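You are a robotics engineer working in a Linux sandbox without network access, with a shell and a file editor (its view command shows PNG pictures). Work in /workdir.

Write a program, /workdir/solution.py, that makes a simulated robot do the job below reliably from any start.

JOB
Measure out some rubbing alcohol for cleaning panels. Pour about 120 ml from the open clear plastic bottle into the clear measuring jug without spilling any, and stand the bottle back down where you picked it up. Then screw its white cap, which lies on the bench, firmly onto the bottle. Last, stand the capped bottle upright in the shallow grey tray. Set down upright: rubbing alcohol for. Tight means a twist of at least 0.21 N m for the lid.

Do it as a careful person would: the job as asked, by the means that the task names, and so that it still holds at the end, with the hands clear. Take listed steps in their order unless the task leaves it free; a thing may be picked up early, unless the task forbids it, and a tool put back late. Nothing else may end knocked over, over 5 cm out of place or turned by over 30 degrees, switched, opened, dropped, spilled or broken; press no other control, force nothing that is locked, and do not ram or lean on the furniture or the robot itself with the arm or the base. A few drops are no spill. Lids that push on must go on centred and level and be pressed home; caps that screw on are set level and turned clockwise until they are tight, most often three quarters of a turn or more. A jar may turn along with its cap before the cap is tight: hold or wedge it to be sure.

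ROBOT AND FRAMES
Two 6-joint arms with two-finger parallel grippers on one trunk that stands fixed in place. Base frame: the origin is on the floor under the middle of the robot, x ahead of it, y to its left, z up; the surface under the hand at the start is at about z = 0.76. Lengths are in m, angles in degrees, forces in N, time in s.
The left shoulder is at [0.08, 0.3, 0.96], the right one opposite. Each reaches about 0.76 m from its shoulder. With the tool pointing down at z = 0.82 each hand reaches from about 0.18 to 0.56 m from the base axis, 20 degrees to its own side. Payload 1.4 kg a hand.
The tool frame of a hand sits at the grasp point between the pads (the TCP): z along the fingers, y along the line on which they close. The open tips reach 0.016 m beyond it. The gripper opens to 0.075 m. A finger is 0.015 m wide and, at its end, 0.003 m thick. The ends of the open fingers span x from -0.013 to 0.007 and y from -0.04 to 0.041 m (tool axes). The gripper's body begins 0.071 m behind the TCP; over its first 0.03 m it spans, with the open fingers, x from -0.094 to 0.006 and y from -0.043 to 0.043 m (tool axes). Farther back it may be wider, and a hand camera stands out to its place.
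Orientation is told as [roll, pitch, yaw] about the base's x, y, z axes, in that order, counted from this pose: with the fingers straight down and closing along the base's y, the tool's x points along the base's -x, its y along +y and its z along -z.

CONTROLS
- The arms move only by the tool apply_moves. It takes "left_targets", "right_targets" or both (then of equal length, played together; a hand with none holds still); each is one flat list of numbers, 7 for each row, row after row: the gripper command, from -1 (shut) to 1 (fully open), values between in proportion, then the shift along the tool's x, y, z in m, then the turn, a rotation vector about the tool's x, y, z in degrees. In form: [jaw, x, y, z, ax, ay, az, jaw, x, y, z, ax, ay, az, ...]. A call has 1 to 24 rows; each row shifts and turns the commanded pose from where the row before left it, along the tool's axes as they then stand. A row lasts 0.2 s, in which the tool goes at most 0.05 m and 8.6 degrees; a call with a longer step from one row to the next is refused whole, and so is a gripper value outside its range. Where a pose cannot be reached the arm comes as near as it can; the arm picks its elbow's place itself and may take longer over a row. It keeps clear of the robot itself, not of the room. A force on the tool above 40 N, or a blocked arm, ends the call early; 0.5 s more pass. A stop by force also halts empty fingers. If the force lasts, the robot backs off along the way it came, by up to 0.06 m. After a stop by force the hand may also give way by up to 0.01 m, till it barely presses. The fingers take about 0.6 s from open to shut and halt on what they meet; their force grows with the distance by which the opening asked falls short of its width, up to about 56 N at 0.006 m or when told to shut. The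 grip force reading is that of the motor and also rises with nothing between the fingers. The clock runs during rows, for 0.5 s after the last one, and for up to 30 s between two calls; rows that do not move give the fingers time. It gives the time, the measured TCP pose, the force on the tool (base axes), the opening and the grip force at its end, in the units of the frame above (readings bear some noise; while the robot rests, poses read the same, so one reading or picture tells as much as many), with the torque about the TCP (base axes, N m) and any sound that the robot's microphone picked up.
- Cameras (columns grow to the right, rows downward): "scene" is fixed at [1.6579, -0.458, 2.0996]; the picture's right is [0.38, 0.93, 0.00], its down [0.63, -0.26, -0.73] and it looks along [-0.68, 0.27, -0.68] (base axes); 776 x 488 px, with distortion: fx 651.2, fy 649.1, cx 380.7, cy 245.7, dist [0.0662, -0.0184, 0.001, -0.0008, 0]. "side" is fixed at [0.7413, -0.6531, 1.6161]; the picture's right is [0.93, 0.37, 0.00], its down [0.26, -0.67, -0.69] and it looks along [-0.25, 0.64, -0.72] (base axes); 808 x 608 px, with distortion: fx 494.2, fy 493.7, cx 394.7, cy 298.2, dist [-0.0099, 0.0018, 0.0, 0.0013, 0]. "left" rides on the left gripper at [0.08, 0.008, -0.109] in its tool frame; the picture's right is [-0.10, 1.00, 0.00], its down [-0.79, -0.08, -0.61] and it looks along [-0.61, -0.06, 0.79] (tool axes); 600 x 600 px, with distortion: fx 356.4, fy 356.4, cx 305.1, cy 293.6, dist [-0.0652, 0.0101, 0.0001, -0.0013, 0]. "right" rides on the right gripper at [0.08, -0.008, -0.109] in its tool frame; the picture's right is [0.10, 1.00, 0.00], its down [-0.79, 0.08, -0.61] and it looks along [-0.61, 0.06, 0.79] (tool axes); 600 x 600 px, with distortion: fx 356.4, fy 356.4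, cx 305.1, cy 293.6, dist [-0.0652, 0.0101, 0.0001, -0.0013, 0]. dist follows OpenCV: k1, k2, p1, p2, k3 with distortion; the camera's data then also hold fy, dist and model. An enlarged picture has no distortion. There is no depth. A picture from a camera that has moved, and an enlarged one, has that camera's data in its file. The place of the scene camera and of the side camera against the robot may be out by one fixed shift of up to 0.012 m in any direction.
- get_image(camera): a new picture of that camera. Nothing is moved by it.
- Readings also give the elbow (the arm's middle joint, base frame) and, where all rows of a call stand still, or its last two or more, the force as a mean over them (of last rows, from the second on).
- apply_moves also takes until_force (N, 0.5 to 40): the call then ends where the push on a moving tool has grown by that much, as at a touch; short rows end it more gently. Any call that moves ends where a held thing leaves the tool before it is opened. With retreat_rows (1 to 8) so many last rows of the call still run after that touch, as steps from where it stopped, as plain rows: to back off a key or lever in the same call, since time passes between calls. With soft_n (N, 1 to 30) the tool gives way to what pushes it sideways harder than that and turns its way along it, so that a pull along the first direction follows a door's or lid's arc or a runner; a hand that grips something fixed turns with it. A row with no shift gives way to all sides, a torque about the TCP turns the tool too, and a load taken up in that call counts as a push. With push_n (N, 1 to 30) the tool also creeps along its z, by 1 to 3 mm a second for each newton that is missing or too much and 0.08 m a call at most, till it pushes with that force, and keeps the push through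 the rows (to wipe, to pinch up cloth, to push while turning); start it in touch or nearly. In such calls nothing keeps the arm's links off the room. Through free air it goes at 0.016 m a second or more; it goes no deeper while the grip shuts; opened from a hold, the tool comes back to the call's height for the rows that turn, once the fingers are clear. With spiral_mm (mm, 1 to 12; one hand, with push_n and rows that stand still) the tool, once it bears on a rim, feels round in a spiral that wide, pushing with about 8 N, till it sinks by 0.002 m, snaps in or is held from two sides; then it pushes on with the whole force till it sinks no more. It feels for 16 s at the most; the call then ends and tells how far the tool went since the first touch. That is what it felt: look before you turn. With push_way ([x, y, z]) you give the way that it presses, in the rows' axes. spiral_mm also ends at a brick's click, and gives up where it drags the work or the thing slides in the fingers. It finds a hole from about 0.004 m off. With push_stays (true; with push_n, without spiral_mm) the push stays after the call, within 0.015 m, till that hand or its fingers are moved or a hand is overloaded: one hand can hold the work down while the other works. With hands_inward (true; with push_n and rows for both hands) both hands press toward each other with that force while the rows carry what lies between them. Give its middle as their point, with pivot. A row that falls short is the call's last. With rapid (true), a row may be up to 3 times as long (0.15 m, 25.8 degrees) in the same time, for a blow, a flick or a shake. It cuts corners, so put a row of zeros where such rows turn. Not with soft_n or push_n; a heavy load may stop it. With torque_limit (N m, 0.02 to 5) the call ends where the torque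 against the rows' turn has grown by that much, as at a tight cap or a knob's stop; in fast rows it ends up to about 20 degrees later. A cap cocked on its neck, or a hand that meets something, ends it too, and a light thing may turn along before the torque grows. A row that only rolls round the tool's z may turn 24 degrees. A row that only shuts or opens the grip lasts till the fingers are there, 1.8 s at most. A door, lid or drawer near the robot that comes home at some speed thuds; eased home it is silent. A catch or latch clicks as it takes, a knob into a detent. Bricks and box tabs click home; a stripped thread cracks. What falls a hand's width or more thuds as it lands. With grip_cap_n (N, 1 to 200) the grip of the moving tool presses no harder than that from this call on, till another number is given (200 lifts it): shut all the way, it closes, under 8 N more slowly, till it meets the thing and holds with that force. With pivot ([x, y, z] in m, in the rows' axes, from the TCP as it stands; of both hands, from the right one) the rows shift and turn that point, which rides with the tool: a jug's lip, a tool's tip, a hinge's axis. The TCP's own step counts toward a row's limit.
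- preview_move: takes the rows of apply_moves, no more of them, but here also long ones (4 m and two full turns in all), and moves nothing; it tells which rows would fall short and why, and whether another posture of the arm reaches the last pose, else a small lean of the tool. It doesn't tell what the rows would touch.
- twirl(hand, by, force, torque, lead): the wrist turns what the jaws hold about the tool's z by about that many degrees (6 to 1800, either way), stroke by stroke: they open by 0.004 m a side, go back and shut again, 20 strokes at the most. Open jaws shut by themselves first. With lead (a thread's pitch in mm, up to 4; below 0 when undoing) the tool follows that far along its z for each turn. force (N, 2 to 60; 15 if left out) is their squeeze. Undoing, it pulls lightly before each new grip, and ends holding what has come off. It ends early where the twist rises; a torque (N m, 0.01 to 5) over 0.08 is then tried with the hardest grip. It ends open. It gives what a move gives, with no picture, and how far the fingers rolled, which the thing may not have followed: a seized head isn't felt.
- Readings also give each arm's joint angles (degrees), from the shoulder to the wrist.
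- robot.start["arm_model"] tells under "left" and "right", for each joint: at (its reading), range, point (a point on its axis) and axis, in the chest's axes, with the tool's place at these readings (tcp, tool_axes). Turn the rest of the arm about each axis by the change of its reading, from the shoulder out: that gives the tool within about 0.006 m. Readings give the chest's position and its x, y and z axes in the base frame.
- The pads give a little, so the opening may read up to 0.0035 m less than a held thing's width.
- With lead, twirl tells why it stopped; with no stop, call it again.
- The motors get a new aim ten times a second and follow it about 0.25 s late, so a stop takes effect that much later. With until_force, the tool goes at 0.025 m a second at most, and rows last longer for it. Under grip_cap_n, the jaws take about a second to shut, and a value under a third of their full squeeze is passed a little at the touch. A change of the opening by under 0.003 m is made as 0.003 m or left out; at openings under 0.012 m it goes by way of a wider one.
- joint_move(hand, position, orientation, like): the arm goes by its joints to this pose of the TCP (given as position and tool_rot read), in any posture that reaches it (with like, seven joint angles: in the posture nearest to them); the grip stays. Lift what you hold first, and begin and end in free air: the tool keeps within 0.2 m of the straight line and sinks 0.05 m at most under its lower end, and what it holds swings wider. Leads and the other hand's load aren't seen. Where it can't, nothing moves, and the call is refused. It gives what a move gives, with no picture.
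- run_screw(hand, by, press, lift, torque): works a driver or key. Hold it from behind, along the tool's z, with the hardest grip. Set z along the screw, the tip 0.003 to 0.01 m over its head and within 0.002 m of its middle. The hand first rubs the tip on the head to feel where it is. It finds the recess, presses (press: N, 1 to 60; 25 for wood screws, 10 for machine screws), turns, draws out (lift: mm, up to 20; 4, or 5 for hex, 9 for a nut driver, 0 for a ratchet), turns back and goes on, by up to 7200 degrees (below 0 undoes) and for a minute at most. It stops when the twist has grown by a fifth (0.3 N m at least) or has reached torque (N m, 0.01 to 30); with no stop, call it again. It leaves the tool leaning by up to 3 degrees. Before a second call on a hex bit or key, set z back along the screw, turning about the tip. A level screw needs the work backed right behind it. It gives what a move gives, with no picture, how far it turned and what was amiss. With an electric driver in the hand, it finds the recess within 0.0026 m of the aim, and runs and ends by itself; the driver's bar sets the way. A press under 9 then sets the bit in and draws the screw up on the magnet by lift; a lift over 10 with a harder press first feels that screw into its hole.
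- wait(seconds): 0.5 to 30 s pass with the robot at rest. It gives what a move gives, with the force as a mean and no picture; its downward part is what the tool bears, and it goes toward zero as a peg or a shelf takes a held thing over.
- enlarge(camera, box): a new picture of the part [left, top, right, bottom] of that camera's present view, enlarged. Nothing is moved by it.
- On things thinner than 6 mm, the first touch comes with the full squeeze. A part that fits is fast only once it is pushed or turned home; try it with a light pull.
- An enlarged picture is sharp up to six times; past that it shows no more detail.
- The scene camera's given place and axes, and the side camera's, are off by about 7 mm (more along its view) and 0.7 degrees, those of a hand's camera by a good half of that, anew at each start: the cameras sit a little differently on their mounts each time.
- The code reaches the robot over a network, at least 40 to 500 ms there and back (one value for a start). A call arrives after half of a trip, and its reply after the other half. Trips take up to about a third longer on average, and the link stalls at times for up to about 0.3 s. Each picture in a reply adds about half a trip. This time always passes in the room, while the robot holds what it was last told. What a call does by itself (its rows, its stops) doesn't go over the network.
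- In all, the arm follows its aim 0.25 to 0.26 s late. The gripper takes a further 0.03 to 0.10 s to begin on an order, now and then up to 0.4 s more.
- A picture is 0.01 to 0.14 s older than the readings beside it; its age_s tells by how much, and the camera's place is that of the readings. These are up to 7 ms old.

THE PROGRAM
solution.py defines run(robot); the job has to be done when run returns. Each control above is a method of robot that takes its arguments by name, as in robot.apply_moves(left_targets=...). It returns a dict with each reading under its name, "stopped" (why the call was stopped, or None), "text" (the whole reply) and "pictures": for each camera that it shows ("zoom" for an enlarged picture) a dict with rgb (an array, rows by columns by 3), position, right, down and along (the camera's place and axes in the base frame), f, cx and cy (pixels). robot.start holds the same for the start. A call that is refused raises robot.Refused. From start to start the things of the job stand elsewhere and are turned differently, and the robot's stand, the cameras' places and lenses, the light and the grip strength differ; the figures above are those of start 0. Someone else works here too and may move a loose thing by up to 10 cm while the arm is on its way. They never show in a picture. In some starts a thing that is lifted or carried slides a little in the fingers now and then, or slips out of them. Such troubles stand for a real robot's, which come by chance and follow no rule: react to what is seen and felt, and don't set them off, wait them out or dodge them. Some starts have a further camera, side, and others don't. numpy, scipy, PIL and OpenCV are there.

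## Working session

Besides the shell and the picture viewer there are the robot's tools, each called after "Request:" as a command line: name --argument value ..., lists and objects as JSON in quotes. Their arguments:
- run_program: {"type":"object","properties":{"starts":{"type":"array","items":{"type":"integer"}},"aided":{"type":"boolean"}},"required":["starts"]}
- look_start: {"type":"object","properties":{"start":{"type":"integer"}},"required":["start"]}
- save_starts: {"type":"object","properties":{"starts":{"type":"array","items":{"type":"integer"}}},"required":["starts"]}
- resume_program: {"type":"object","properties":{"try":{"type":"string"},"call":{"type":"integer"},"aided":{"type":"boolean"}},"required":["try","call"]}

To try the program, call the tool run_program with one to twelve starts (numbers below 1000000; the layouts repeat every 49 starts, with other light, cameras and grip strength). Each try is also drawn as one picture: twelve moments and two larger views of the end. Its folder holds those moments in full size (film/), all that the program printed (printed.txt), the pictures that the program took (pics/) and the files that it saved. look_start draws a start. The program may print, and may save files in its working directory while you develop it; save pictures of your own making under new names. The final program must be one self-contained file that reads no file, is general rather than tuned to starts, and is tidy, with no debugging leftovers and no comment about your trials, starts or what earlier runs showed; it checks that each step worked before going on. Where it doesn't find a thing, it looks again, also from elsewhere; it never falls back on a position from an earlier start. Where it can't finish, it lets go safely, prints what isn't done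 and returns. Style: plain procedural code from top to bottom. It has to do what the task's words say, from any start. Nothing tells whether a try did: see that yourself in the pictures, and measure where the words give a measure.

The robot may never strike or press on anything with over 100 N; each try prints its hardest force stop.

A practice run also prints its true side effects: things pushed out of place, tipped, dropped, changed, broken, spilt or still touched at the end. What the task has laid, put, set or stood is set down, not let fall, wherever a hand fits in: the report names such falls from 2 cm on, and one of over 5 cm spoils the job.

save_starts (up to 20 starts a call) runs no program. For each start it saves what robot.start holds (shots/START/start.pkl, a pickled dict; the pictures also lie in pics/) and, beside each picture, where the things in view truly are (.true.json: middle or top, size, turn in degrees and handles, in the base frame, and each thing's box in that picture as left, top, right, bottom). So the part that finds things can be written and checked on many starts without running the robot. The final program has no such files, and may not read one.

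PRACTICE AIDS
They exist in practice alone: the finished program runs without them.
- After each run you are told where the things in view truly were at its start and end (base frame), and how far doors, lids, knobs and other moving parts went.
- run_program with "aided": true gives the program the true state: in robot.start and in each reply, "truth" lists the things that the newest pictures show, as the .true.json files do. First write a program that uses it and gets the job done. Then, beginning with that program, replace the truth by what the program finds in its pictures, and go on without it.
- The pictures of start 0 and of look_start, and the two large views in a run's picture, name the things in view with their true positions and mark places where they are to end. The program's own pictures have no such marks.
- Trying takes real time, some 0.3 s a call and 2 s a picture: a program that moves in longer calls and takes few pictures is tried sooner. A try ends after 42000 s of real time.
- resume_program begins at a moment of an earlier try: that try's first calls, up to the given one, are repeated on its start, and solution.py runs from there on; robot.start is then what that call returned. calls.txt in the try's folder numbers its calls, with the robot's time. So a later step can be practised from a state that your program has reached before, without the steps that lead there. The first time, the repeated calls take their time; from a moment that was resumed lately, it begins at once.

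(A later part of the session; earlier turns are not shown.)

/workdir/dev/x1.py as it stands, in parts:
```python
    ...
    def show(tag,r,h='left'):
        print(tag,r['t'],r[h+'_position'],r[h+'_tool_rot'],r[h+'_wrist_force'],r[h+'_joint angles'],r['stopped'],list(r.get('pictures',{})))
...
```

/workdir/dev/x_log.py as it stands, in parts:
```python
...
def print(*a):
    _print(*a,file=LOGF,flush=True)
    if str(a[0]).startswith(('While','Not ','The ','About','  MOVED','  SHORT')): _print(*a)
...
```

Request:
run_program --starts '[109,113,105,117]' --aided true

```text
start 109: the program ran to its end; ended at 769 s after 434 calls; force stops 0; side effects: none; picture: runs/022_start109/film.png
truly, at the start (base frame, m): rubbing alcohol bottle middle [0.653, -0.089, 0.839], turned 46.0 degrees; measuring jug middle [0.583, 0.266, 0.832], turned -50.0 degrees; tray for finished work top [0.582, -0.338, 0.764], turned 106.0 degrees; tray for finished work middle [0.582, -0.338, 0.777], turned 106.0 degrees; lid middle [0.58, -0.08, 0.768], turned -90.0 degrees; press plug middle [0.815, -0.3, 0.814], turned -180.0 degrees
truly, at the end (base frame, m): rubbing alcohol bottle middle [0.529, 0.055, 0.839], turned 57.0 degrees; measuring jug middle [0.583, 0.266, 0.832], turned -50.0 degrees; tray for finished work top [0.582, -0.338, 0.764], turned 106.0 degrees; tray for finished work middle [0.582, -0.338, 0.777], turned 106.0 degrees
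truly, parts that move: tongs arm turns from -6 (shut) to 0 (open) degrees: 0 at the start, 0 to 0 on the way, 0 at the end
About 120 ml are in the jug.
  SHORT 155.5 ['command', 'set_jaw', 'let_go', 'set_down'] left hand out of reach, approached as far as the arm can: row 1 (row 1: the arm can't take that pose from this posture; short by 0.0 m and 4.0 degrees)
While standing the bottle back: stopped in row 1 (left hand): the arm was blocked (hand on something outside); the commanded pose is now the measured one.
While screwing the cap on: the cap or the bottle's neck is not where the hand expects it.
While screwing the cap on: the cap or the bottle's neck is not where the hand expects it.
While screwing the cap on: the cap or the bottle's neck is not where the hand expects it.
While screwing the cap on: the cap or the bottle's neck is not where the hand expects it.
While screwing the cap on: the bottle does not stand where the hand expects it.
While screwing the cap on: the cap or the bottle's neck is not where the hand expects it.
While screwing the cap on: the cap or the bottle's neck is not where the hand expects it.
While screwing the cap on: the cap or the bottle's neck is not where the hand expects it.
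Not done: screwing the cap on; standing the bottle in the tray.

start 113: the program ran to its end; ended at 731 s after 352 calls; force stops 0; side effects: none; picture: runs/022_start113/film.png
truly, at the start (base frame, m): rubbing alcohol bottle middle [0.529, 0.07, 0.839], turned 25.0 degrees; measuring jug middle [0.495, 0.401, 0.832], turned -107.0 degrees; tray for finished work top [0.431, -0.169, 0.764], turned 92.0 degrees; tray for finished work middle [0.431, -0.169, 0.777], turned 92.0 degrees; press plug middle [0.665, -0.2, 0.814], turned -180.0 degrees; lid middle [0.43, 0.02, 0.768], turned -90.0 degrees; press cord middle [0.738, 0.084, 0.855]
truly, at the end (base frame, m): rubbing alcohol bottle middle [0.504, 0.063, 0.839], turned 9.0 degrees; measuring jug middle [0.495, 0.401, 0.832], turned -107.0 degrees; tray for finished work top [0.431, -0.169, 0.764], turned 91.0 degrees; tray for finished work middle [0.431, -0.169, 0.777], turned 91.0 degrees
truly, parts that move: breaker reset button slides from 0 (shut) to 4 (open) mm: -0 at the start, -0 to -0 on the way, -0 at the end; tongs arm turns from -6 (shut) to 0 (open) degrees: 0 at the start, 0 to 0 on the way, 0 at the end
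  SHORT 95.6 ['command', 'play', 'go', 'bring_to_jug'] right hand out of reach, approached as far as the arm can: row 6 (row 6: the arm would meet the robot's body; short by 0.02 m and 2.0 degrees)
  SHORT 130.6 ['command', 'command', 'command', 'command'] right hand out of reach, approached as far as the arm can: row 1 (row 1: joint 4 at its end (1 is at the shoulder); short by 0.022 m and 2.0 degrees)
While pouring 120 ml into the jug: the right arm does not get where it is sent.
While screwing the cap on: the bottle slipped out of the fingers.
  MOVED 316.5 rub [8. 3. 1.] 8 ['command', 'set_jaw', 'let_go', 'set_down', 'regroup']
  MOVED 318.9 rub [-10.  -4.  -2.] 0 ['command', 'play', 'back_out', 'let_go', 'set_down']
While screwing the cap on: the cap or the bottle's neck is not where the hand expects it.
  MOVED 478.9 lid [ -18.  -45. -149.] 115 ['command', 'set_jaw', 'regroup']
While screwing the cap on: stopped in row 4 (right hand): the held thing left the tool; the commanded pose is now the measured one.
While screwing the cap on: the bottle does not stand where the hand expects it.
While screwing the cap on: the bottle does not stand where the hand expects it.
While screwing the cap on: the bottle does not stand where the hand expects it.
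While screwing the cap on: the cap or the bottle's neck is not where the hand expects it.
While screwing the cap on: the cap or the bottle's neck is not where the hand expects it.
Not done: screwing the cap on; standing the bottle in the tray.

start 105: the program ran to its end; ended at 517 s after 324 calls; force stops 0; side effects: none; picture: runs/022_start105/film.png
truly, at the start (base frame, m): rubbing alcohol bottle middle [0.43, 0.156, 0.839], turned 79.0 degrees; measuring jug middle [0.511, 0.431, 0.832], turned 2.0 degrees; tray for finished work top [0.396, -0.273, 0.764], turned 84.0 degrees; tray for finished work middle [0.396, -0.273, 0.777], turned 84.0 degrees; press plug middle [0.665, -0.25, 0.814], turned -180.0 degrees; lid middle [0.43, -0.03, 0.768], turned -90.0 degrees; press cord middle [0.738, 0.034, 0.855]
truly, at the end (base frame, m): rubbing alcohol bottle middle [0.428, 0.151, 0.839], turned 63.0 degrees; measuring jug middle [0.511, 0.431, 0.832], turned 2.0 degrees; tray for finished work top [0.396, -0.273, 0.764], turned 84.0 degrees; tray for finished work middle [0.396, -0.273, 0.777], turned 84.0 degrees; lid middle [0.487, 0.094, 0.768], turned 5.0 degrees
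truly, parts that move: tongs arm turns from -6 (shut) to 0 (open) degrees: 0 at the start, 0 to 0 on the way, 0 at the end
About 120 ml are in the jug.
While screwing the cap on: the cap or the bottle's neck is not where the hand expects it.
  MOVED 213.5 lid [  37.  -25. -107.] 180 ['command', 'set_jaw', 'let_go', 'regroup']
While screwing the cap on: the cap or the bottle's neck is not where the hand expects it.
While screwing the cap on: the cap or the bottle's neck is not where the hand expects it.
While screwing the cap on: the cap or the bottle's neck is not where the hand expects it.
While screwing the cap on: the cap or the bottle's neck is not where the hand expects it.
While screwing the cap on: the cap or the bottle's neck is not where the hand expects it.
While screwing the cap on: the cap or the bottle's neck is not where the hand expects it.
While screwing the cap on: the cap or the bottle's neck is not where the hand expects it.
Not done: screwing the cap on; standing the bottle in the tray.

start 117: the program ran to its end; ended at 579 s after 295 calls; force stops 0; side effects: alcohol bottle/cap is still touched; picture: runs/022_start117/film.png
truly, at the start (base frame, m): rubbing alcohol bottle middle [0.468, -0.277, 0.839], turned -148.0 degrees; measuring jug middle [0.393, 0.134, 0.832], turned 44.0 degrees; tray for finished work top [0.448, -0.526, 0.764], turned 97.0 degrees; tray for finished work middle [0.448, -0.526, 0.777], turned 97.0 degrees; tongs arm middle [0.704, 0.518, 0.767], turned to 0.0 degrees (shut -6.0, open 0.0); lid middle [0.38, -0.08, 0.768], turned -90.0 degrees; dog transfer middle [0.804, 0.298, 0.887], its own corners [[0.689, 0.38, 0.89], [0.776, 0.159, 0.887], [0.919, 0.215, 0.887], [0.833, 0.436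, 0.887]], 100% lying open; long non-stick sheet middle [0.82, 0.288, 0.862], its own corners [[0.616, 0.48, 0.764], [0.616, 0.096, 0.764], [1.083, 0.096, 0.886], [1.083, 0.48, 0.884]], 85% lying open; sponge middle [0.6, -0.76, 0.776]; press cord middle [0.688, -0.016, 0.855]; short non-stick sheet middle [0.842, 0.261, 0.874], its own corners [[0.669, 0.453, 0.78], [0.669, 0.069, 0.78], [1.086, 0.069, 0.886], [1.086, 0.453, 0.886]], 86% lying open
truly, at the end (base frame, m): rubbing alcohol bottle middle [0.427, -0.092, 0.842], turned -85.0 degrees; measuring jug middle [0.393, 0.134, 0.832], turned 44.0 degrees; tray for finished work top [0.448, -0.526, 0.764], turned 97.0 degrees; lid middle [0.409, -0.076, 0.916], turned -109.0 degrees; press cord middle [0.688, -0.016, 0.855]; press plug middle [0.615, -0.3, 0.814], turned -180.0 degrees; tray for finished work middle [0.448, -0.526, 0.777], turned 97.0 degrees; torn paper scrap middle [0.769, 0.004, 0.76], its own corners [[0.698, 0.028, 0.76], [0.721, -0.036, 0.76], [0.833, -0.006, 0.76], [0.828, 0.032, 0.76]], 100% lying open; magnet pack middle [0.8, -0.075, 0.765], turned -89.0 degrees; printed metal plaque middle [0.807, -0.044, 0.761], turned -88.0 degrees
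truly, parts that move: tongs arm turns from -6 (shut) to 0 (open) degrees: 0 at the start, 0 to 0 on the way, 0 at the end
About 120 ml are in the jug.
While screwing the cap on: the bottle does not stand where the hand expects it.
  MOVED 278.7 rub [ 2. -4.  0.] 0 ['command', 'play', 'back_out', 'regroup']
While screwing the cap on: the cap does not go onto the neck.
While screwing the cap on: the bottle does not stand where the hand expects it.
  MOVED 539.0 rub [-20.  14.   2.] 17 ['command', 'play', 'go', 'go_to', 'bring_over']
While screwing the cap on: the left arm does not get where it is sent.
While screwing the cap on: the left arm does not get where it is sent.
While screwing the cap on: the left arm does not get where it is sent.
While screwing the cap on: the left arm does not get where it is sent.
While screwing the cap on: the left arm does not get where it is sent.
While clearing the hands: the left arm does not get where it is sent.
Not done: screwing the cap on; standing the bottle in the tray.
```

```bash
cd /workdir; cat > dev/show.sh <<'E'
#!/bin/bash
# show.sh run from to : compact log between sim times
cd /workdir; python3 - "$@" <<'P'
import sys,re,glob
run,a,b=sys.argv[1],float(sys.argv[2]),float(sys.argv[3]); t=0
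skip=sys.argv[4].split(',') if len(sys.argv)>4 else []
for l in open(glob.glob('runs/'+run)[0]+'/log.txt'):
    m=re.search(r' t ([\d.]+) ',l) or re.search(r'(?:STOP|SLID|MOVED|SHORT|SOUND) ([\d.]+)',l) or re.search(r' ([\d.]+) d \[',l)
    if m: t=float(m.group(1))
    if a<=t<=b and not any(l.strip().startswith(s) for s in skip):
        l=re.sub(r' \(\d+\)','',l.rstrip()); l=re.sub(r' +',' ',l).replace('[ ','[').replace(' ]',']').replace('see_near<','').replace("'command', 'play', ",'').replace('<screw_cap','').replace("'",'').replace('0.','.').replace(' gap','')
        print(l[:170])
P
E
chmod +x dev/show.sh; dev/show.sh 022_start109 140 330 set_jaw,back_out,take_hold,pick_up,tilt
```

```text
bring_over l t 142.3 [.6537 -.0889 .76] az -33 R[.641 -.077 .869]/10/43 L[.58 -.08 .768]/0/-90 .0573 24.7
 fit 17 near bottle check_held<set_down<carry_bottle 142.3 d [5. -3.3 -16.7] lean 1.1 sc .21
 SHORT 155.5 [command, set_jaw, let_go, set_down] left hand out of reach, approached as far as the arm can: row 1 (row 1: the arm cant take that pose from this posture; s
 STOP 16.5 [command, command, command, play] stopped in row 1 (left hand): the arm was blocked (hand on something outside); the commanded pose is now the measured one
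While standing the bottle back: stopped in row 1 (left hand): the arm was blocked (hand on something outside); the commanded pose is now the measured one.
regroup l t 172.2 R[.654 -.087 .839]/0/43 .075 .0
 find bottle 1 [.6544 -.0846 .76] err [. 2.] moved 13
 fit 19 near bottle see_standing<take_hold<pick_up 182.7 d [4.1 .1 .1] lean .0 sc .46
 fit 20 near bottle see_standing<take_hold<pick_up 192.2 d [-.9 -.2 -.2] lean .0 sc .50
 fit 21 near bottle check_held<pick_up<pick_bottle_for 202.2 d [4.8 1.8 .5] lean 2.2 sc .46
bring_over r t 206.1 [.6537 -.0889 .76] az 20 R[.645 -.09 .88]/1/40 L[.58 -.08 .768]/0/-90 .0575 21.9
 fit 22 near bottle check_held<set_down<carry_bottle 206.1 d [-1. -.8 .2] lean .2 sc .46
 fit 23 near bottle see_standing<let_go<set_down 217.6 d [-4. -2.7 .8] lean .0 sc .40
set_down r t 222.8 R[.646 -.092 .839]/0/40 .075 .0
plan_capping l t 222.8 left first False [.5337 .06 .76] az 90 R[.646 -.092 .839]/0/40 .075 .1
 find bottle 1 [.6451 -.0905 .76] err [-1. 2.] moved 4
 fit 25 near bottle see_standing<take_hold<pick_up 234.1 d [6.3 1.4 .3] lean .0 sc .49
 fit 26 near bottle see_standing<take_hold<pick_up 239.2 d [-1.1 -.5 -.1] lean .0 sc .44
 fit 27 near bottle check_held<pick_up<pick_bottle_for 248.1 d [5.6 1.8 1.3] lean 2.9 sc .45
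bring_over r t 255.2 [.5337 .06 .76] az 37 R[.527 .057 .878]/2/57 L[.58 -.08 .768]/0/-90 .0573 24.1
 fit 28 near bottle check_held<set_down<carry_bottle 255.2 d [.5 -.1 .1] lean .5 sc .46
 fit 29 near bottle see_standing<let_go<set_down 267.6 d [-4.7 -3.9 .6] lean .0 sc .52
set_down r t 273.2 R[.525 .055 .839]/0/57 .075 .1
 find cap 1 [.5822 -.0783 .76] err [2. 2.] moved 1
 fit 31 near cap see_standing<take_hold<pick_up 287.9 d [-1.9 -1.8 1.1] lean .0 sc .58
 fit 32 near cap see_standing<take_hold<pick_up 292.9 d [.7 -.2 -1.8] lean .0 sc .54
 fit 33 near cap check_held<pick_up 30.8 d [2.2 -.7 -.6] lean 1.3 sc .46
 fit 34 near bottle see_standing<take_hold 316.1 d [-2.8 3.2 .6] lean .0 sc .50
 fit 35 near bottle see_standing<take_hold 323.4 d [.5 .2 .3] lean .0 sc .44
 fit 36 near cap check_held 326.6 d [-5. 4. 4.8] lean 7.1 sc .25
 fit 37 near cap see_cap<seat_cap 329.7 d [2.3 -1.4 -4.2] lean 7.3 sc .38
 fit 37 neck see_cap<seat_cap 329.7 d [2. -5.2 -3.3] lean .0 sc .57
see_cap l t 329.7 off 3.3 h 176.9 lean 7.5 R[.527 .055 .839]/1/57 L[.532 .056 .943]/9/-97 .0306 21.5
```

```bash
cd /workdir && dev/show.sh 022_start105 165 215 back_out,take_hold,pick_up,tilt; echo; dev/show.sh 022_start113 90 135 set_jaw,tilt;  dev/show.sh 022_start113 255 320 back_out,tilt
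```

```text
 fit 22 near bottle see_standing<take_hold 165.2 d [-4.8 1.2 1.7] lean .0 sc .46
 fit 23 near bottle see_standing<take_hold 171.3 d [-1.2 1.2 -.8] lean .0 sc .48
set_jaw r t 175.6 .000 p [.422 .1606 .8486] R[.425 .158 .839]/0/79 L[.428 .161 .962]/0/-90 .0577 24.1
 fit 24 near cap check_held 175.6 d [-.4 .8 .1] lean 3.4 sc .43
 fit 25 near cap see_cap<seat_cap 178.7 d [1.1 -1.4 -1.3] lean 2.4 sc .48
 fit 25 neck see_cap<seat_cap 178.7 d [2.9 -4.6 -1.4] lean .0 sc .33
see_cap l t 178.7 off 4.8 h 176.4 lean 2.7 R[.425 .158 .839]/0/79 L[.422 .163 .946]/4/-90 .0305 2.8
 fit 26 near cap see_cap<seat_cap 181.8 d [-.3 .2 -.3] lean 1.2 sc .45
 fit 26 neck see_cap<seat_cap 181.8 d [1.1 -2.2 -1.2] lean .0 sc .50
see_cap l t 181.8 off 2.0 h 164.5 lean .9 R[.425 .158 .839]/0/79 L[.425 .159 .932]/1/-89 .0305 21.0
 fit 27 near cap see_cap<seat_cap 184.8 d [.2 -.4 .4] lean .2 sc .46
 fit 27 neck see_cap<seat_cap 184.8 d [1.8 -1.4 -1.4] lean .0 sc .43
see_cap l t 184.8 off 1.6 h 165.1 lean .4 R[.425 .158 .839]/0/79 L[.426 .156 .931]/0/-89 .0305 2.3
 fit 28 near cap see_cap<seat_cap 187.8 d [-. . -.3] lean .1 sc .47
 fit 28 neck see_cap<seat_cap 187.8 d [4.3 -2.1 -3.1] lean .0 sc .34
see_cap l t 187.8 off 4.8 h 164.5 lean .3 R[.425 .158 .839]/0/79 L[.427 .155 .928]/1/-89 .0305 2.7
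 fit 29 near cap see_cap<seat_cap 189.9 d [-.3 .5 -.1] lean .2 sc .42
 fit 29 neck see_cap<seat_cap 189.9 d [1.9 -5.1 -3.4] lean .0 sc .24
see_cap l t 189.9 off 6.3 h 166.5 lean .4 R[.425 .158 .839]/0/79 L[.432 .155 .926]/1/-89 .0305 2.5
 STOP 205.2 [follow, swivel] stopped in row 16 (left hand): the torque grew by the amount asked; the commanded pose is now the measured one
swivel l t 205.2 -45 az -79 stop True tq .03 -.12 R[.427 .158 .839]/1/78 L[.448 .145 .926]/4/-127 .0305 26.4
 fit 30 near cap see_cap<seat_cap 205.2 d [-.6 -1.9 -.1] lean 6.7 sc .38
 fit 30 neck see_cap<seat_cap 205.2 d [.4 -. 2.8] lean .0 sc .11
While screwing the cap on: the cap or the bottles neck is not where the hand expects it.
set_jaw l t 207.2 .075 p [.4452 .148 .9348] R[.427 .158 .839]/1/78 L[.45 .118 .875]/93/-103 .075 .1
 SOUND 213.5 thud
 MOVED 213.5 lid [37. -25. -107.] 180 [command, set_jaw, let_go, regroup]
set_jaw r t 213.5 .075 p [.4248 .1598 .8491] R[.427 .157 .839]/0/78 L[.487 .094 .768]/180/5 .0748 .1

 SHORT 95.6 [go, bring_to_jug] right hand out of reach, approached as far as the arm can: row 6 (row 6: the arm would meet the robots body; short by .02 m and 2.0 degrees
 find jug 1 [.5028 .4218 .76] err [4. 7.] moved 5
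 fit 13 near bottle check_held<pour 95.6 d [2.2 -1.7 -2.7] lean 3.8 sc .32
 fit 14 near bottle check_held<pour 101.8 d [-.6 .3 .1] lean .9 sc .45
 fit 15 jug foot make_gauge<pour 103.9 d [.7 1.8 -2.1] lean .0 sc .31
 SHORT 13.6 [command, command, command, command] right hand out of reach, approached as far as the arm can: row 1 (row 1: joint 4 at its end (1 is at the shoulder); short
While pouring 120 ml into the jug: the right arm does not get where it is sent.
set_jaw r t 261.2 .075 p [.4587 -.1404 .9785] R[.519 .071 .839]/0/24 L[.315 .357 1.071]/16/-49 .075 .1
 fit 29 near bottle see_standing<take_hold<pick_up 267.7 d [3.4 -.6 -1.] lean .0 sc .54
 fit 30 near bottle see_standing<take_hold<pick_up 274.8 d [1.5 -.2 -.9] lean .0 sc .49
set_jaw r t 278.3 .000 p [.5273 .0704 .8297] R[.519 .071 .839]/0/24 L[.315 .357 1.071]/16/-49 .0573 22.2
take_hold r t 278.3 R[.519 .071 .839]/0/24 L[.315 .357 1.071]/16/-49 .0573 22.2
 fit 31 near bottle check_held<pick_up<pick_bottle_for 282.2 d [4.6 .8 -.1] lean 2.4 sc .45
pick_up r t 282.2 R[.515 .067 .871]/2/24 L[.315 .357 1.072]/16/-49 .0573 22.4
 SLID 284.6 rub [25. -2. 9.] [go, go_to]
 STOP 286.9 [follow, move] stopped in row 1 (right hand): the held thing left the tool; the commanded pose is now the measured one
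 SLID 286.9 rub [37. -2. 17.] [follow, move]
While screwing the cap on: the bottle slipped out of the fingers.
set_jaw r t 288.9 .075 p [.5074 .0641 .8996] R[.503 .062 .839]/0/11 L[.315 .358 1.072]/16/-49 .0747 .0
 SLID 302.3 lid [-1. 2. 4.] [go, go_to]
bring_over l t 305.2 [.444 .0292 .76] az -35 R[.503 .062 .839]/0/11 L[.449 .029 .808]/1/-64 .0306 2.6
 fit 32 near cap check_held<set_down<regroup 305.2 d [-.3 .5 .4] lean .5 sc .47
 MOVED 316.5 rub [8. 3. 1.] 8 [command, set_jaw, let_go, set_down, regroup]
set_jaw l t 316.5 .055 p [.4431 .0289 .7842] R[.513 .066 .841]/8/11 L[.447 .026 .768]/0/-64 .0545 .1
 MOVED 318.9 rub [-1. -4. -2.] 0 [back_out, let_go, set_down]
 fit 33 near cap see_standing<let_go<set_down 318.9 d [1.5 -.5 1.6] lean .0 sc .53
```

```bash
cd /workdir && ls && wc -l parts/*.py && cat parts/a_base.py parts/b_move.py
```

```text
dev
parts
parts_v1
pics
runs
shots
solution.py
start0
v
  210 parts/a_base.py
  100 parts/b_move.py
  147 parts/c_cam.py
  164 parts/d_room.py
  226 parts/e_find.py
   88 parts/f_survey.py
  199 parts/g_grasp.py
  153 parts/h_pour.py
  177 parts/i_cap.py
   75 parts/j_run.py
 1539 total
"""Pour 120 ml from the bottle into the jug, stand the bottle back, cap it, stand it in the tray."""
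from functools import lru_cache
from itertools import product

import cv2
import numpy as np
from scipy.optimize import least_squares, minimize
from scipy.spatial.distance import cdist
from scipy.spatial.transform import Rotation

# Lengths are in m, angles in degrees, volumes in ml.
BENCH = 0.76                        # height of the bench top
RIB = 0.0142                        # pitch of the mat's ribs, which run along y
UP = np.array([0.0, 0.0, 1.0])
TOOL_DOWN = np.diag([-1.0, 1.0, -1.0])
JOINTS = [0, 1, 3, 4, 5, 6]         # the six real joints among the seven that are read
ELBOW = (20, 155)                   # the elbow is neither stretched nor folded beyond this
JAW = 0.075                         # widest opening
TRAY = np.array([0.15, 0.12, 0.035])  # half length, half width, height
TRAY_FLOOR = 0.004
JUG_RIM, JUG_FLOOR = 0.145, 0.004   # heights over the jug's foot
LIP = 0.158                         # height of the bottle
CAP_HOME = 0.146                    # height over the bottle's foot of the rim of a cap that is screwed down
DOSE = 120.0


class Setback(Exception):
    """Something is not as a step needs it; the step has to be begun again."""


# ---------------------------------------------------------------- geometry

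def unit(v):
    v = np.asarray(v, float)
    return v / np.linalg.norm(v, axis=-1, keepdims=True)


def spin(vector):
    """Rotation matrix of a rotation vector in radians."""
    return cv2.Rodrigues(np.asarray(vector, float))[0]


def spin_of(R):
    """Rotation vector, in radians, of a rotation matrix."""
    return Rotation.from_matrix(R).as_rotvec()


def turn(axis, degrees):
    return spin(unit(axis) * np.radians(degrees))


def angle_between(a, b):
    return np.degrees(np.arccos(np.clip(unit(a) @ unit(b), -1, 1)))


def swing(a, b):
    """The least rotation that takes direction a to direction b."""
    axis = np.cross(unit(a), unit(b))
    return turn(axis, angle_between(a, b)) if np.linalg.norm(axis) > 1e-9 else np.eye(3)


def heading(degrees):
    return np.array([np.cos(np.radians(degrees)), np.sin(np.radians(degrees)), 0.0])


def bearing(v):
    return np.degrees(np.arctan2(v[1], v[0]))


def aim(azimuth, pitch, roll=0.0):
    """Tool axes with the fingers toward an azimuth, so many degrees below the level."""
    return turn(UP, azimuth) @ turn([0, 1, 0], pitch - 90) @ TOOL_DOWN @ turn(UP, roll)


def blend(a, b, step=0.02, step_angle=5.0):
    """Poses on the straight way from pose a (left out) to pose b."""
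    w = spin_of(b[1] @ a[1].T)
    n = max(1, int(np.ceil(max(np.linalg.norm(b[0] - a[0]) / step, np.degrees(np.linalg.norm(w)) / step_angle))))
    return [(a[0] + (b[0] - a[0]) * k / n, spin(w * k / n) @ a[1]) for k in range(1, n + 1)]


# ---------------------------------------------------------------- arm model
# The readings come from the motors, so each arm gets a model of its errors that is fitted to
# pictures of the mat. All poses below are true poses unless they are called "read".

# The posture with the hand hanging before the shoulder. In it the TCP lies where it is read.
HOME = np.array([0.0, 26.3, 92.0, 61.5, 89.6, 0.0])
# Likely values and spreads of: joint offsets, sag per N m, tilt of the arm's foot, error of the TCP
# in that posture, and turn of the camera on its mount.
LIKELY_ERRORS = np.r_[[0, 0, 0.7, 0, 0, 0], [0.05, 0.03, 0.25, 0.6], np.radians([0, -1.3, 0]), [0] * 6]
ERROR_SPREADS = np.r_[[0.4, 0.5, 0.6, 3.0, 2.0, 4.0], [0.02, 0.04, 0.12, 0.3], np.radians([0.15, 0.35, 0.1]),
                      [0.002] * 3, np.radians([0.3] * 3)]
LINK_WEIGHTS = np.array([12.0, 9.0, 4.0, 3.5, 6.0])


def read_pose(reply, hand):
    R = Rotation.from_euler("xyz", reply[hand + "_tool_rot"], degrees=True).as_matrix() @ TOOL_DOWN
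    return np.array(reply[hand + "_position"]), R


def camera_axes(picture):
    return Rotation.from_matrix(np.c_[picture["right"], picture["down"], picture["along"]]).as_matrix()


def make_arm(robot, hand):
    model, chest = robot.start["arm_model"][hand], np.array(robot.start["chest position"])
    axes = unit(np.array(model["axis"])[JOINTS])
    arm = {"robot": robot, "hand": hand, "side": 1 if hand == "left" else -1, "jaw": 1.0,
           "at": np.array(model["at"])[JOINTS], "range": np.array(model["range"])[JOINTS],
           "points": np.array(model["point"])[JOINTS] + chest, "axes": axes,
           "tcp": np.array(model["tcp"]) + chest,
           "tool": Rotation.from_matrix(np.array(model["tool_axes"]).T).as_matrix(),
           "levelled": [], "mount_shift": np.zeros(3), "held": None, "reply": robot.start}
    p, R = read_pose(robot.start, hand)
    picture = robot.start["pictures"][hand]
    arm["mount_read"] = (R.T @ (picture["position"] - p), R.T @ camera_axes(picture))
    arm["lens"] = {key: picture[key] for key in ("f", "fy", "cx", "cy", "dist")}
    arm["width"] = len(picture["rgb"])
    arm["sent"] = joints_now(arm)
    set_errors(arm, np.zeros(len(ERROR_SPREADS)))
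    return arm


def chain(arm, q):
    """The TCP's pose, and the joints' points and axes, of a faultless arm."""
    R, t, points, axes = np.eye(3), np.zeros(3), [], []
    for point, axis, angle in zip(arm["points"], arm["axes"], np.radians(q - arm["at"])):
        points.append(R @ point + t)
        axes.append(R @ axis)
        R = R @ spin(axis * angle)
        t = points[-1] - R @ point
    return R @ arm["tcp"] + t, R @ arm["tool"], np.array(points), np.array(axes)


def sag_torques(arm, q):
    """Torque of the links' weight on joints 2 to 5."""
    p, R, points, axes = chain(arm, q)
    middles = np.vstack([(points[1:4] + points[2:5]) / 2, points[5], p + R @ [-0.044, 0, -0.09]])
    levers = np.array([LINK_WEIGHTS[i - 1:] @ (middles[i - 1:] - points[i]) for i in range(1, 5)])
    return levers[:, 0] * axes[1:5, 1] - levers[:, 1] * axes[1:5, 0]


def joint_errors(arm, q):
    return arm["offsets"] + np.r_[0, arm["sag"] * sag_torques(arm, q), 0]


def set_errors(arm, x):
    e = LIKELY_ERRORS + x * ERROR_SPREADS
    arm.update(errors=x, offsets=e[:6], sag=e[6:10], foot=spin(e[10:13]))
    arm["shift"] = chain(arm, HOME)[0] + e[13:16] - arm["foot"] @ chain(arm, HOME + joint_errors(arm, HOME))[0]
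    arm["mount"] = (spin(e[16:19]) @ (arm["mount_read"][0] + arm["mount_shift"]), spin(e[16:19]) @ arm["mount_read"][1])


def true_pose(arm, q):
    p, R = chain(arm, q + joint_errors(arm, q))[:2]
    return arm["foot"] @ p + arm["shift"], arm["foot"] @ R


def solve_chain(arm, p, R, q, offsets):
    """Joint readings that, with these offsets, bring the chain to a pose; and by how much they miss."""
    for _ in range(30):
        at, axes_now, points, axes = chain(arm, q + offsets)
        miss = np.r_[p - at, 0.2 * cv2.Rodrigues(R @ axes_now.T)[0][:, 0]]
        if miss @ miss < 1e-9:
            break
        J = np.r_[np.cross(axes, at - points).T, 0.2 * axes.T]
        dq = np.degrees(J.T @ np.linalg.solve(J @ J.T + 2e-5 * np.eye(6), miss))
        moved = np.clip(q + dq * min(1, 30 / np.abs(dq).max()), arm["range"][:, 0], arm["range"][:, 1])
        if np.abs(moved - q).max() < 0.002:
            break
        q = moved
    return q, np.linalg.norm(miss)


def joints_for(arm, pose, q=None, spare=2.0):
    """Joint readings for a true pose, or None if it is out of reach."""
    q = HOME if q is None else q
    p, R = arm["foot"].T @ (pose[0] - arm["shift"]), arm["foot"].T @ pose[1]
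    for _ in range(2):
        q, miss = solve_chain(arm, p, R, q, joint_errors(arm, q))
        if miss > 0.004:
            return None
    left = min(*(q - arm["range"][:, 0]), *(arm["range"][:, 1] - q), q[2] - ELBOW[0], ELBOW[1] - q[2])
    return q if miss < 0.0003 and left >= spare else None


def joints_now(arm):
    q = np.array(arm["reply"][arm["hand"] + "_joint angles"])[JOINTS]
    return solve_chain(arm, *read_pose(arm["reply"], arm["hand"]), q, 0)[0]


def pose_now(arm):
    return true_pose(arm, joints_now(arm))


def camera_at(arm, pose):
    return pose[0] + pose[1] @ arm["mount"][0], pose[1] @ arm["mount"][1]


def calibrate(arm):
    """Fit the arm's errors to all of its pictures that were levelled on the mat."""
    def misfit(x):
        set_errors(arm, x)
        rows = [x]
        for q, height, axes, weights in arm["levelled"]:
            C, A = camera_at(arm, true_pose(arm, q))
            r = weights @ np.r_[spin_of(axes @ A.T), height - C[2]]
            rows.append(r / (1 + r @ r / 9) ** 0.25)
        return np.concatenate(rows)
    set_errors(arm, least_squares(misfit, arm["errors"], max_nfev=12, ftol=1e-3).x)


# ---------------------------------------------------------------- moving
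# The joints are soft, so the command leads the arm. arm["sent"] is the posture last commanded.

def gap(arm):
    return arm["reply"][arm["hand"] + "_finger_gap"]


def take_reply(arm, reply):
    """Note the newest readings, and make sure that both hands still have what they held."""
    arm["reply"] = arm["other"]["reply"] = reply
    for each in (arm, arm["other"]):
        held = each["held"]
        if held and gap(each) < held["width"] - 0.008:
            each["held"] = None
            raise Setback(f"the {held['name']} slipped out of the fingers")


def wait(arm, seconds):
    take_reply(arm, arm["robot"].wait(seconds=seconds))


def lead_now(arm):
    return arm["sent"] - joints_now(arm)


def command(arm, postures, **options):
    """Command these postures, one row each. Returns whether a torque limit ended the move."""
    p, R = chain(arm, arm["sent"])[:2]
    rows = []
    for q in postures:
        for p_next, R_next in blend((p, R), chain(arm, q)[:2], 0.048, 8.4):
            rows.append((q, [arm["jaw"], *(R.T @ (p_next - p)), *np.degrees(spin_of(R.T @ R_next))]))
            p, R = p_next, R_next
    for first in range(0, len(rows), 24):
        batch = rows[first:first + 24]
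        targets = {arm["hand"] + "_targets": [float(v) for _, row in batch for v in row]}
        arm["reply"] = reply = arm["robot"].apply_moves(**targets, **options)
        arm["sent"] = joints_now(arm) if reply["stopped"] else batch[-1][0]
        take_reply(arm, reply)
        if reply["stopped"]:
            if "torque_limit" in options and "torque" in reply["stopped"]:
                return True
            raise Setback(reply["stopped"])
        if np.abs(lead_now(arm)).max() > 7:
            command(arm, [joints_now(arm)])
            raise Setback(f"the {arm['hand']} arm does not get where it is sent")
    return False


def play(arm, postures, **options):
    """Take the arm through postures; the command keeps the lead that it has."""
    return command(arm, np.array(postures) + lead_now(arm), **options)


def postures_along(arm, poses, q=None, spare=0.5):
    """Postures for one pose after another, or None if any is out of reach."""
    postures = []
    for pose in poses:
        q = joints_for(arm, pose, q, spare)
        if q is None:
            return None
        postures.append(q)
    return postures


def follow(arm, poses, **options):
    postures = postures_along(arm, poses, joints_now(arm))
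    if postures is None:
        raise Setback(f"the {arm['hand']} hand cannot reach where it has to go")
    return play(arm, postures, **options)


def move(arm, pose, step=0.015):
    """Move the tool on a straight line."""
    follow(arm, blend(pose_now(arm), pose, step))


def settle(arm, pose, within=0.0015, tries=3):
    """Take out what the joints' friction and sag have left of the way to a pose."""
    for _ in range(tries):
        p, R = pose_now(arm)
        if np.linalg.norm(p - pose[0]) < within and np.linalg.norm(spin_of(R @ pose[1].T)) < 0.015:
            break
        move(arm, pose, 0.008)


def joint_line(arm, q_from, q_to, step=0.03, step_angle=7.0):
    """Postures on the straight way in joint space, close enough together to be rows."""
    coarse = [chain(arm, q_from + (q_to - q_from) * k / 6)[:2] for k in range(7)]
    n = 6 * max(max(np.linalg.norm(b[0] - a[0]) / step, np.degrees(np.linalg.norm(spin_of(b[1] @ a[1].T))) / step_angle)
                for a, b in zip(coarse, coarse[1:]))
    n = max(1, int(np.ceil(n)))
    return [q_from + (q_to - q_from) * k / n for k in range(1, n + 1)]


def set_jaw(arm, opening, **options):
    arm["jaw"] = float(np.clip(2 * opening / JAW - 1, -1, 1))
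    command(arm, [arm["sent"]] * 4, **options)
```

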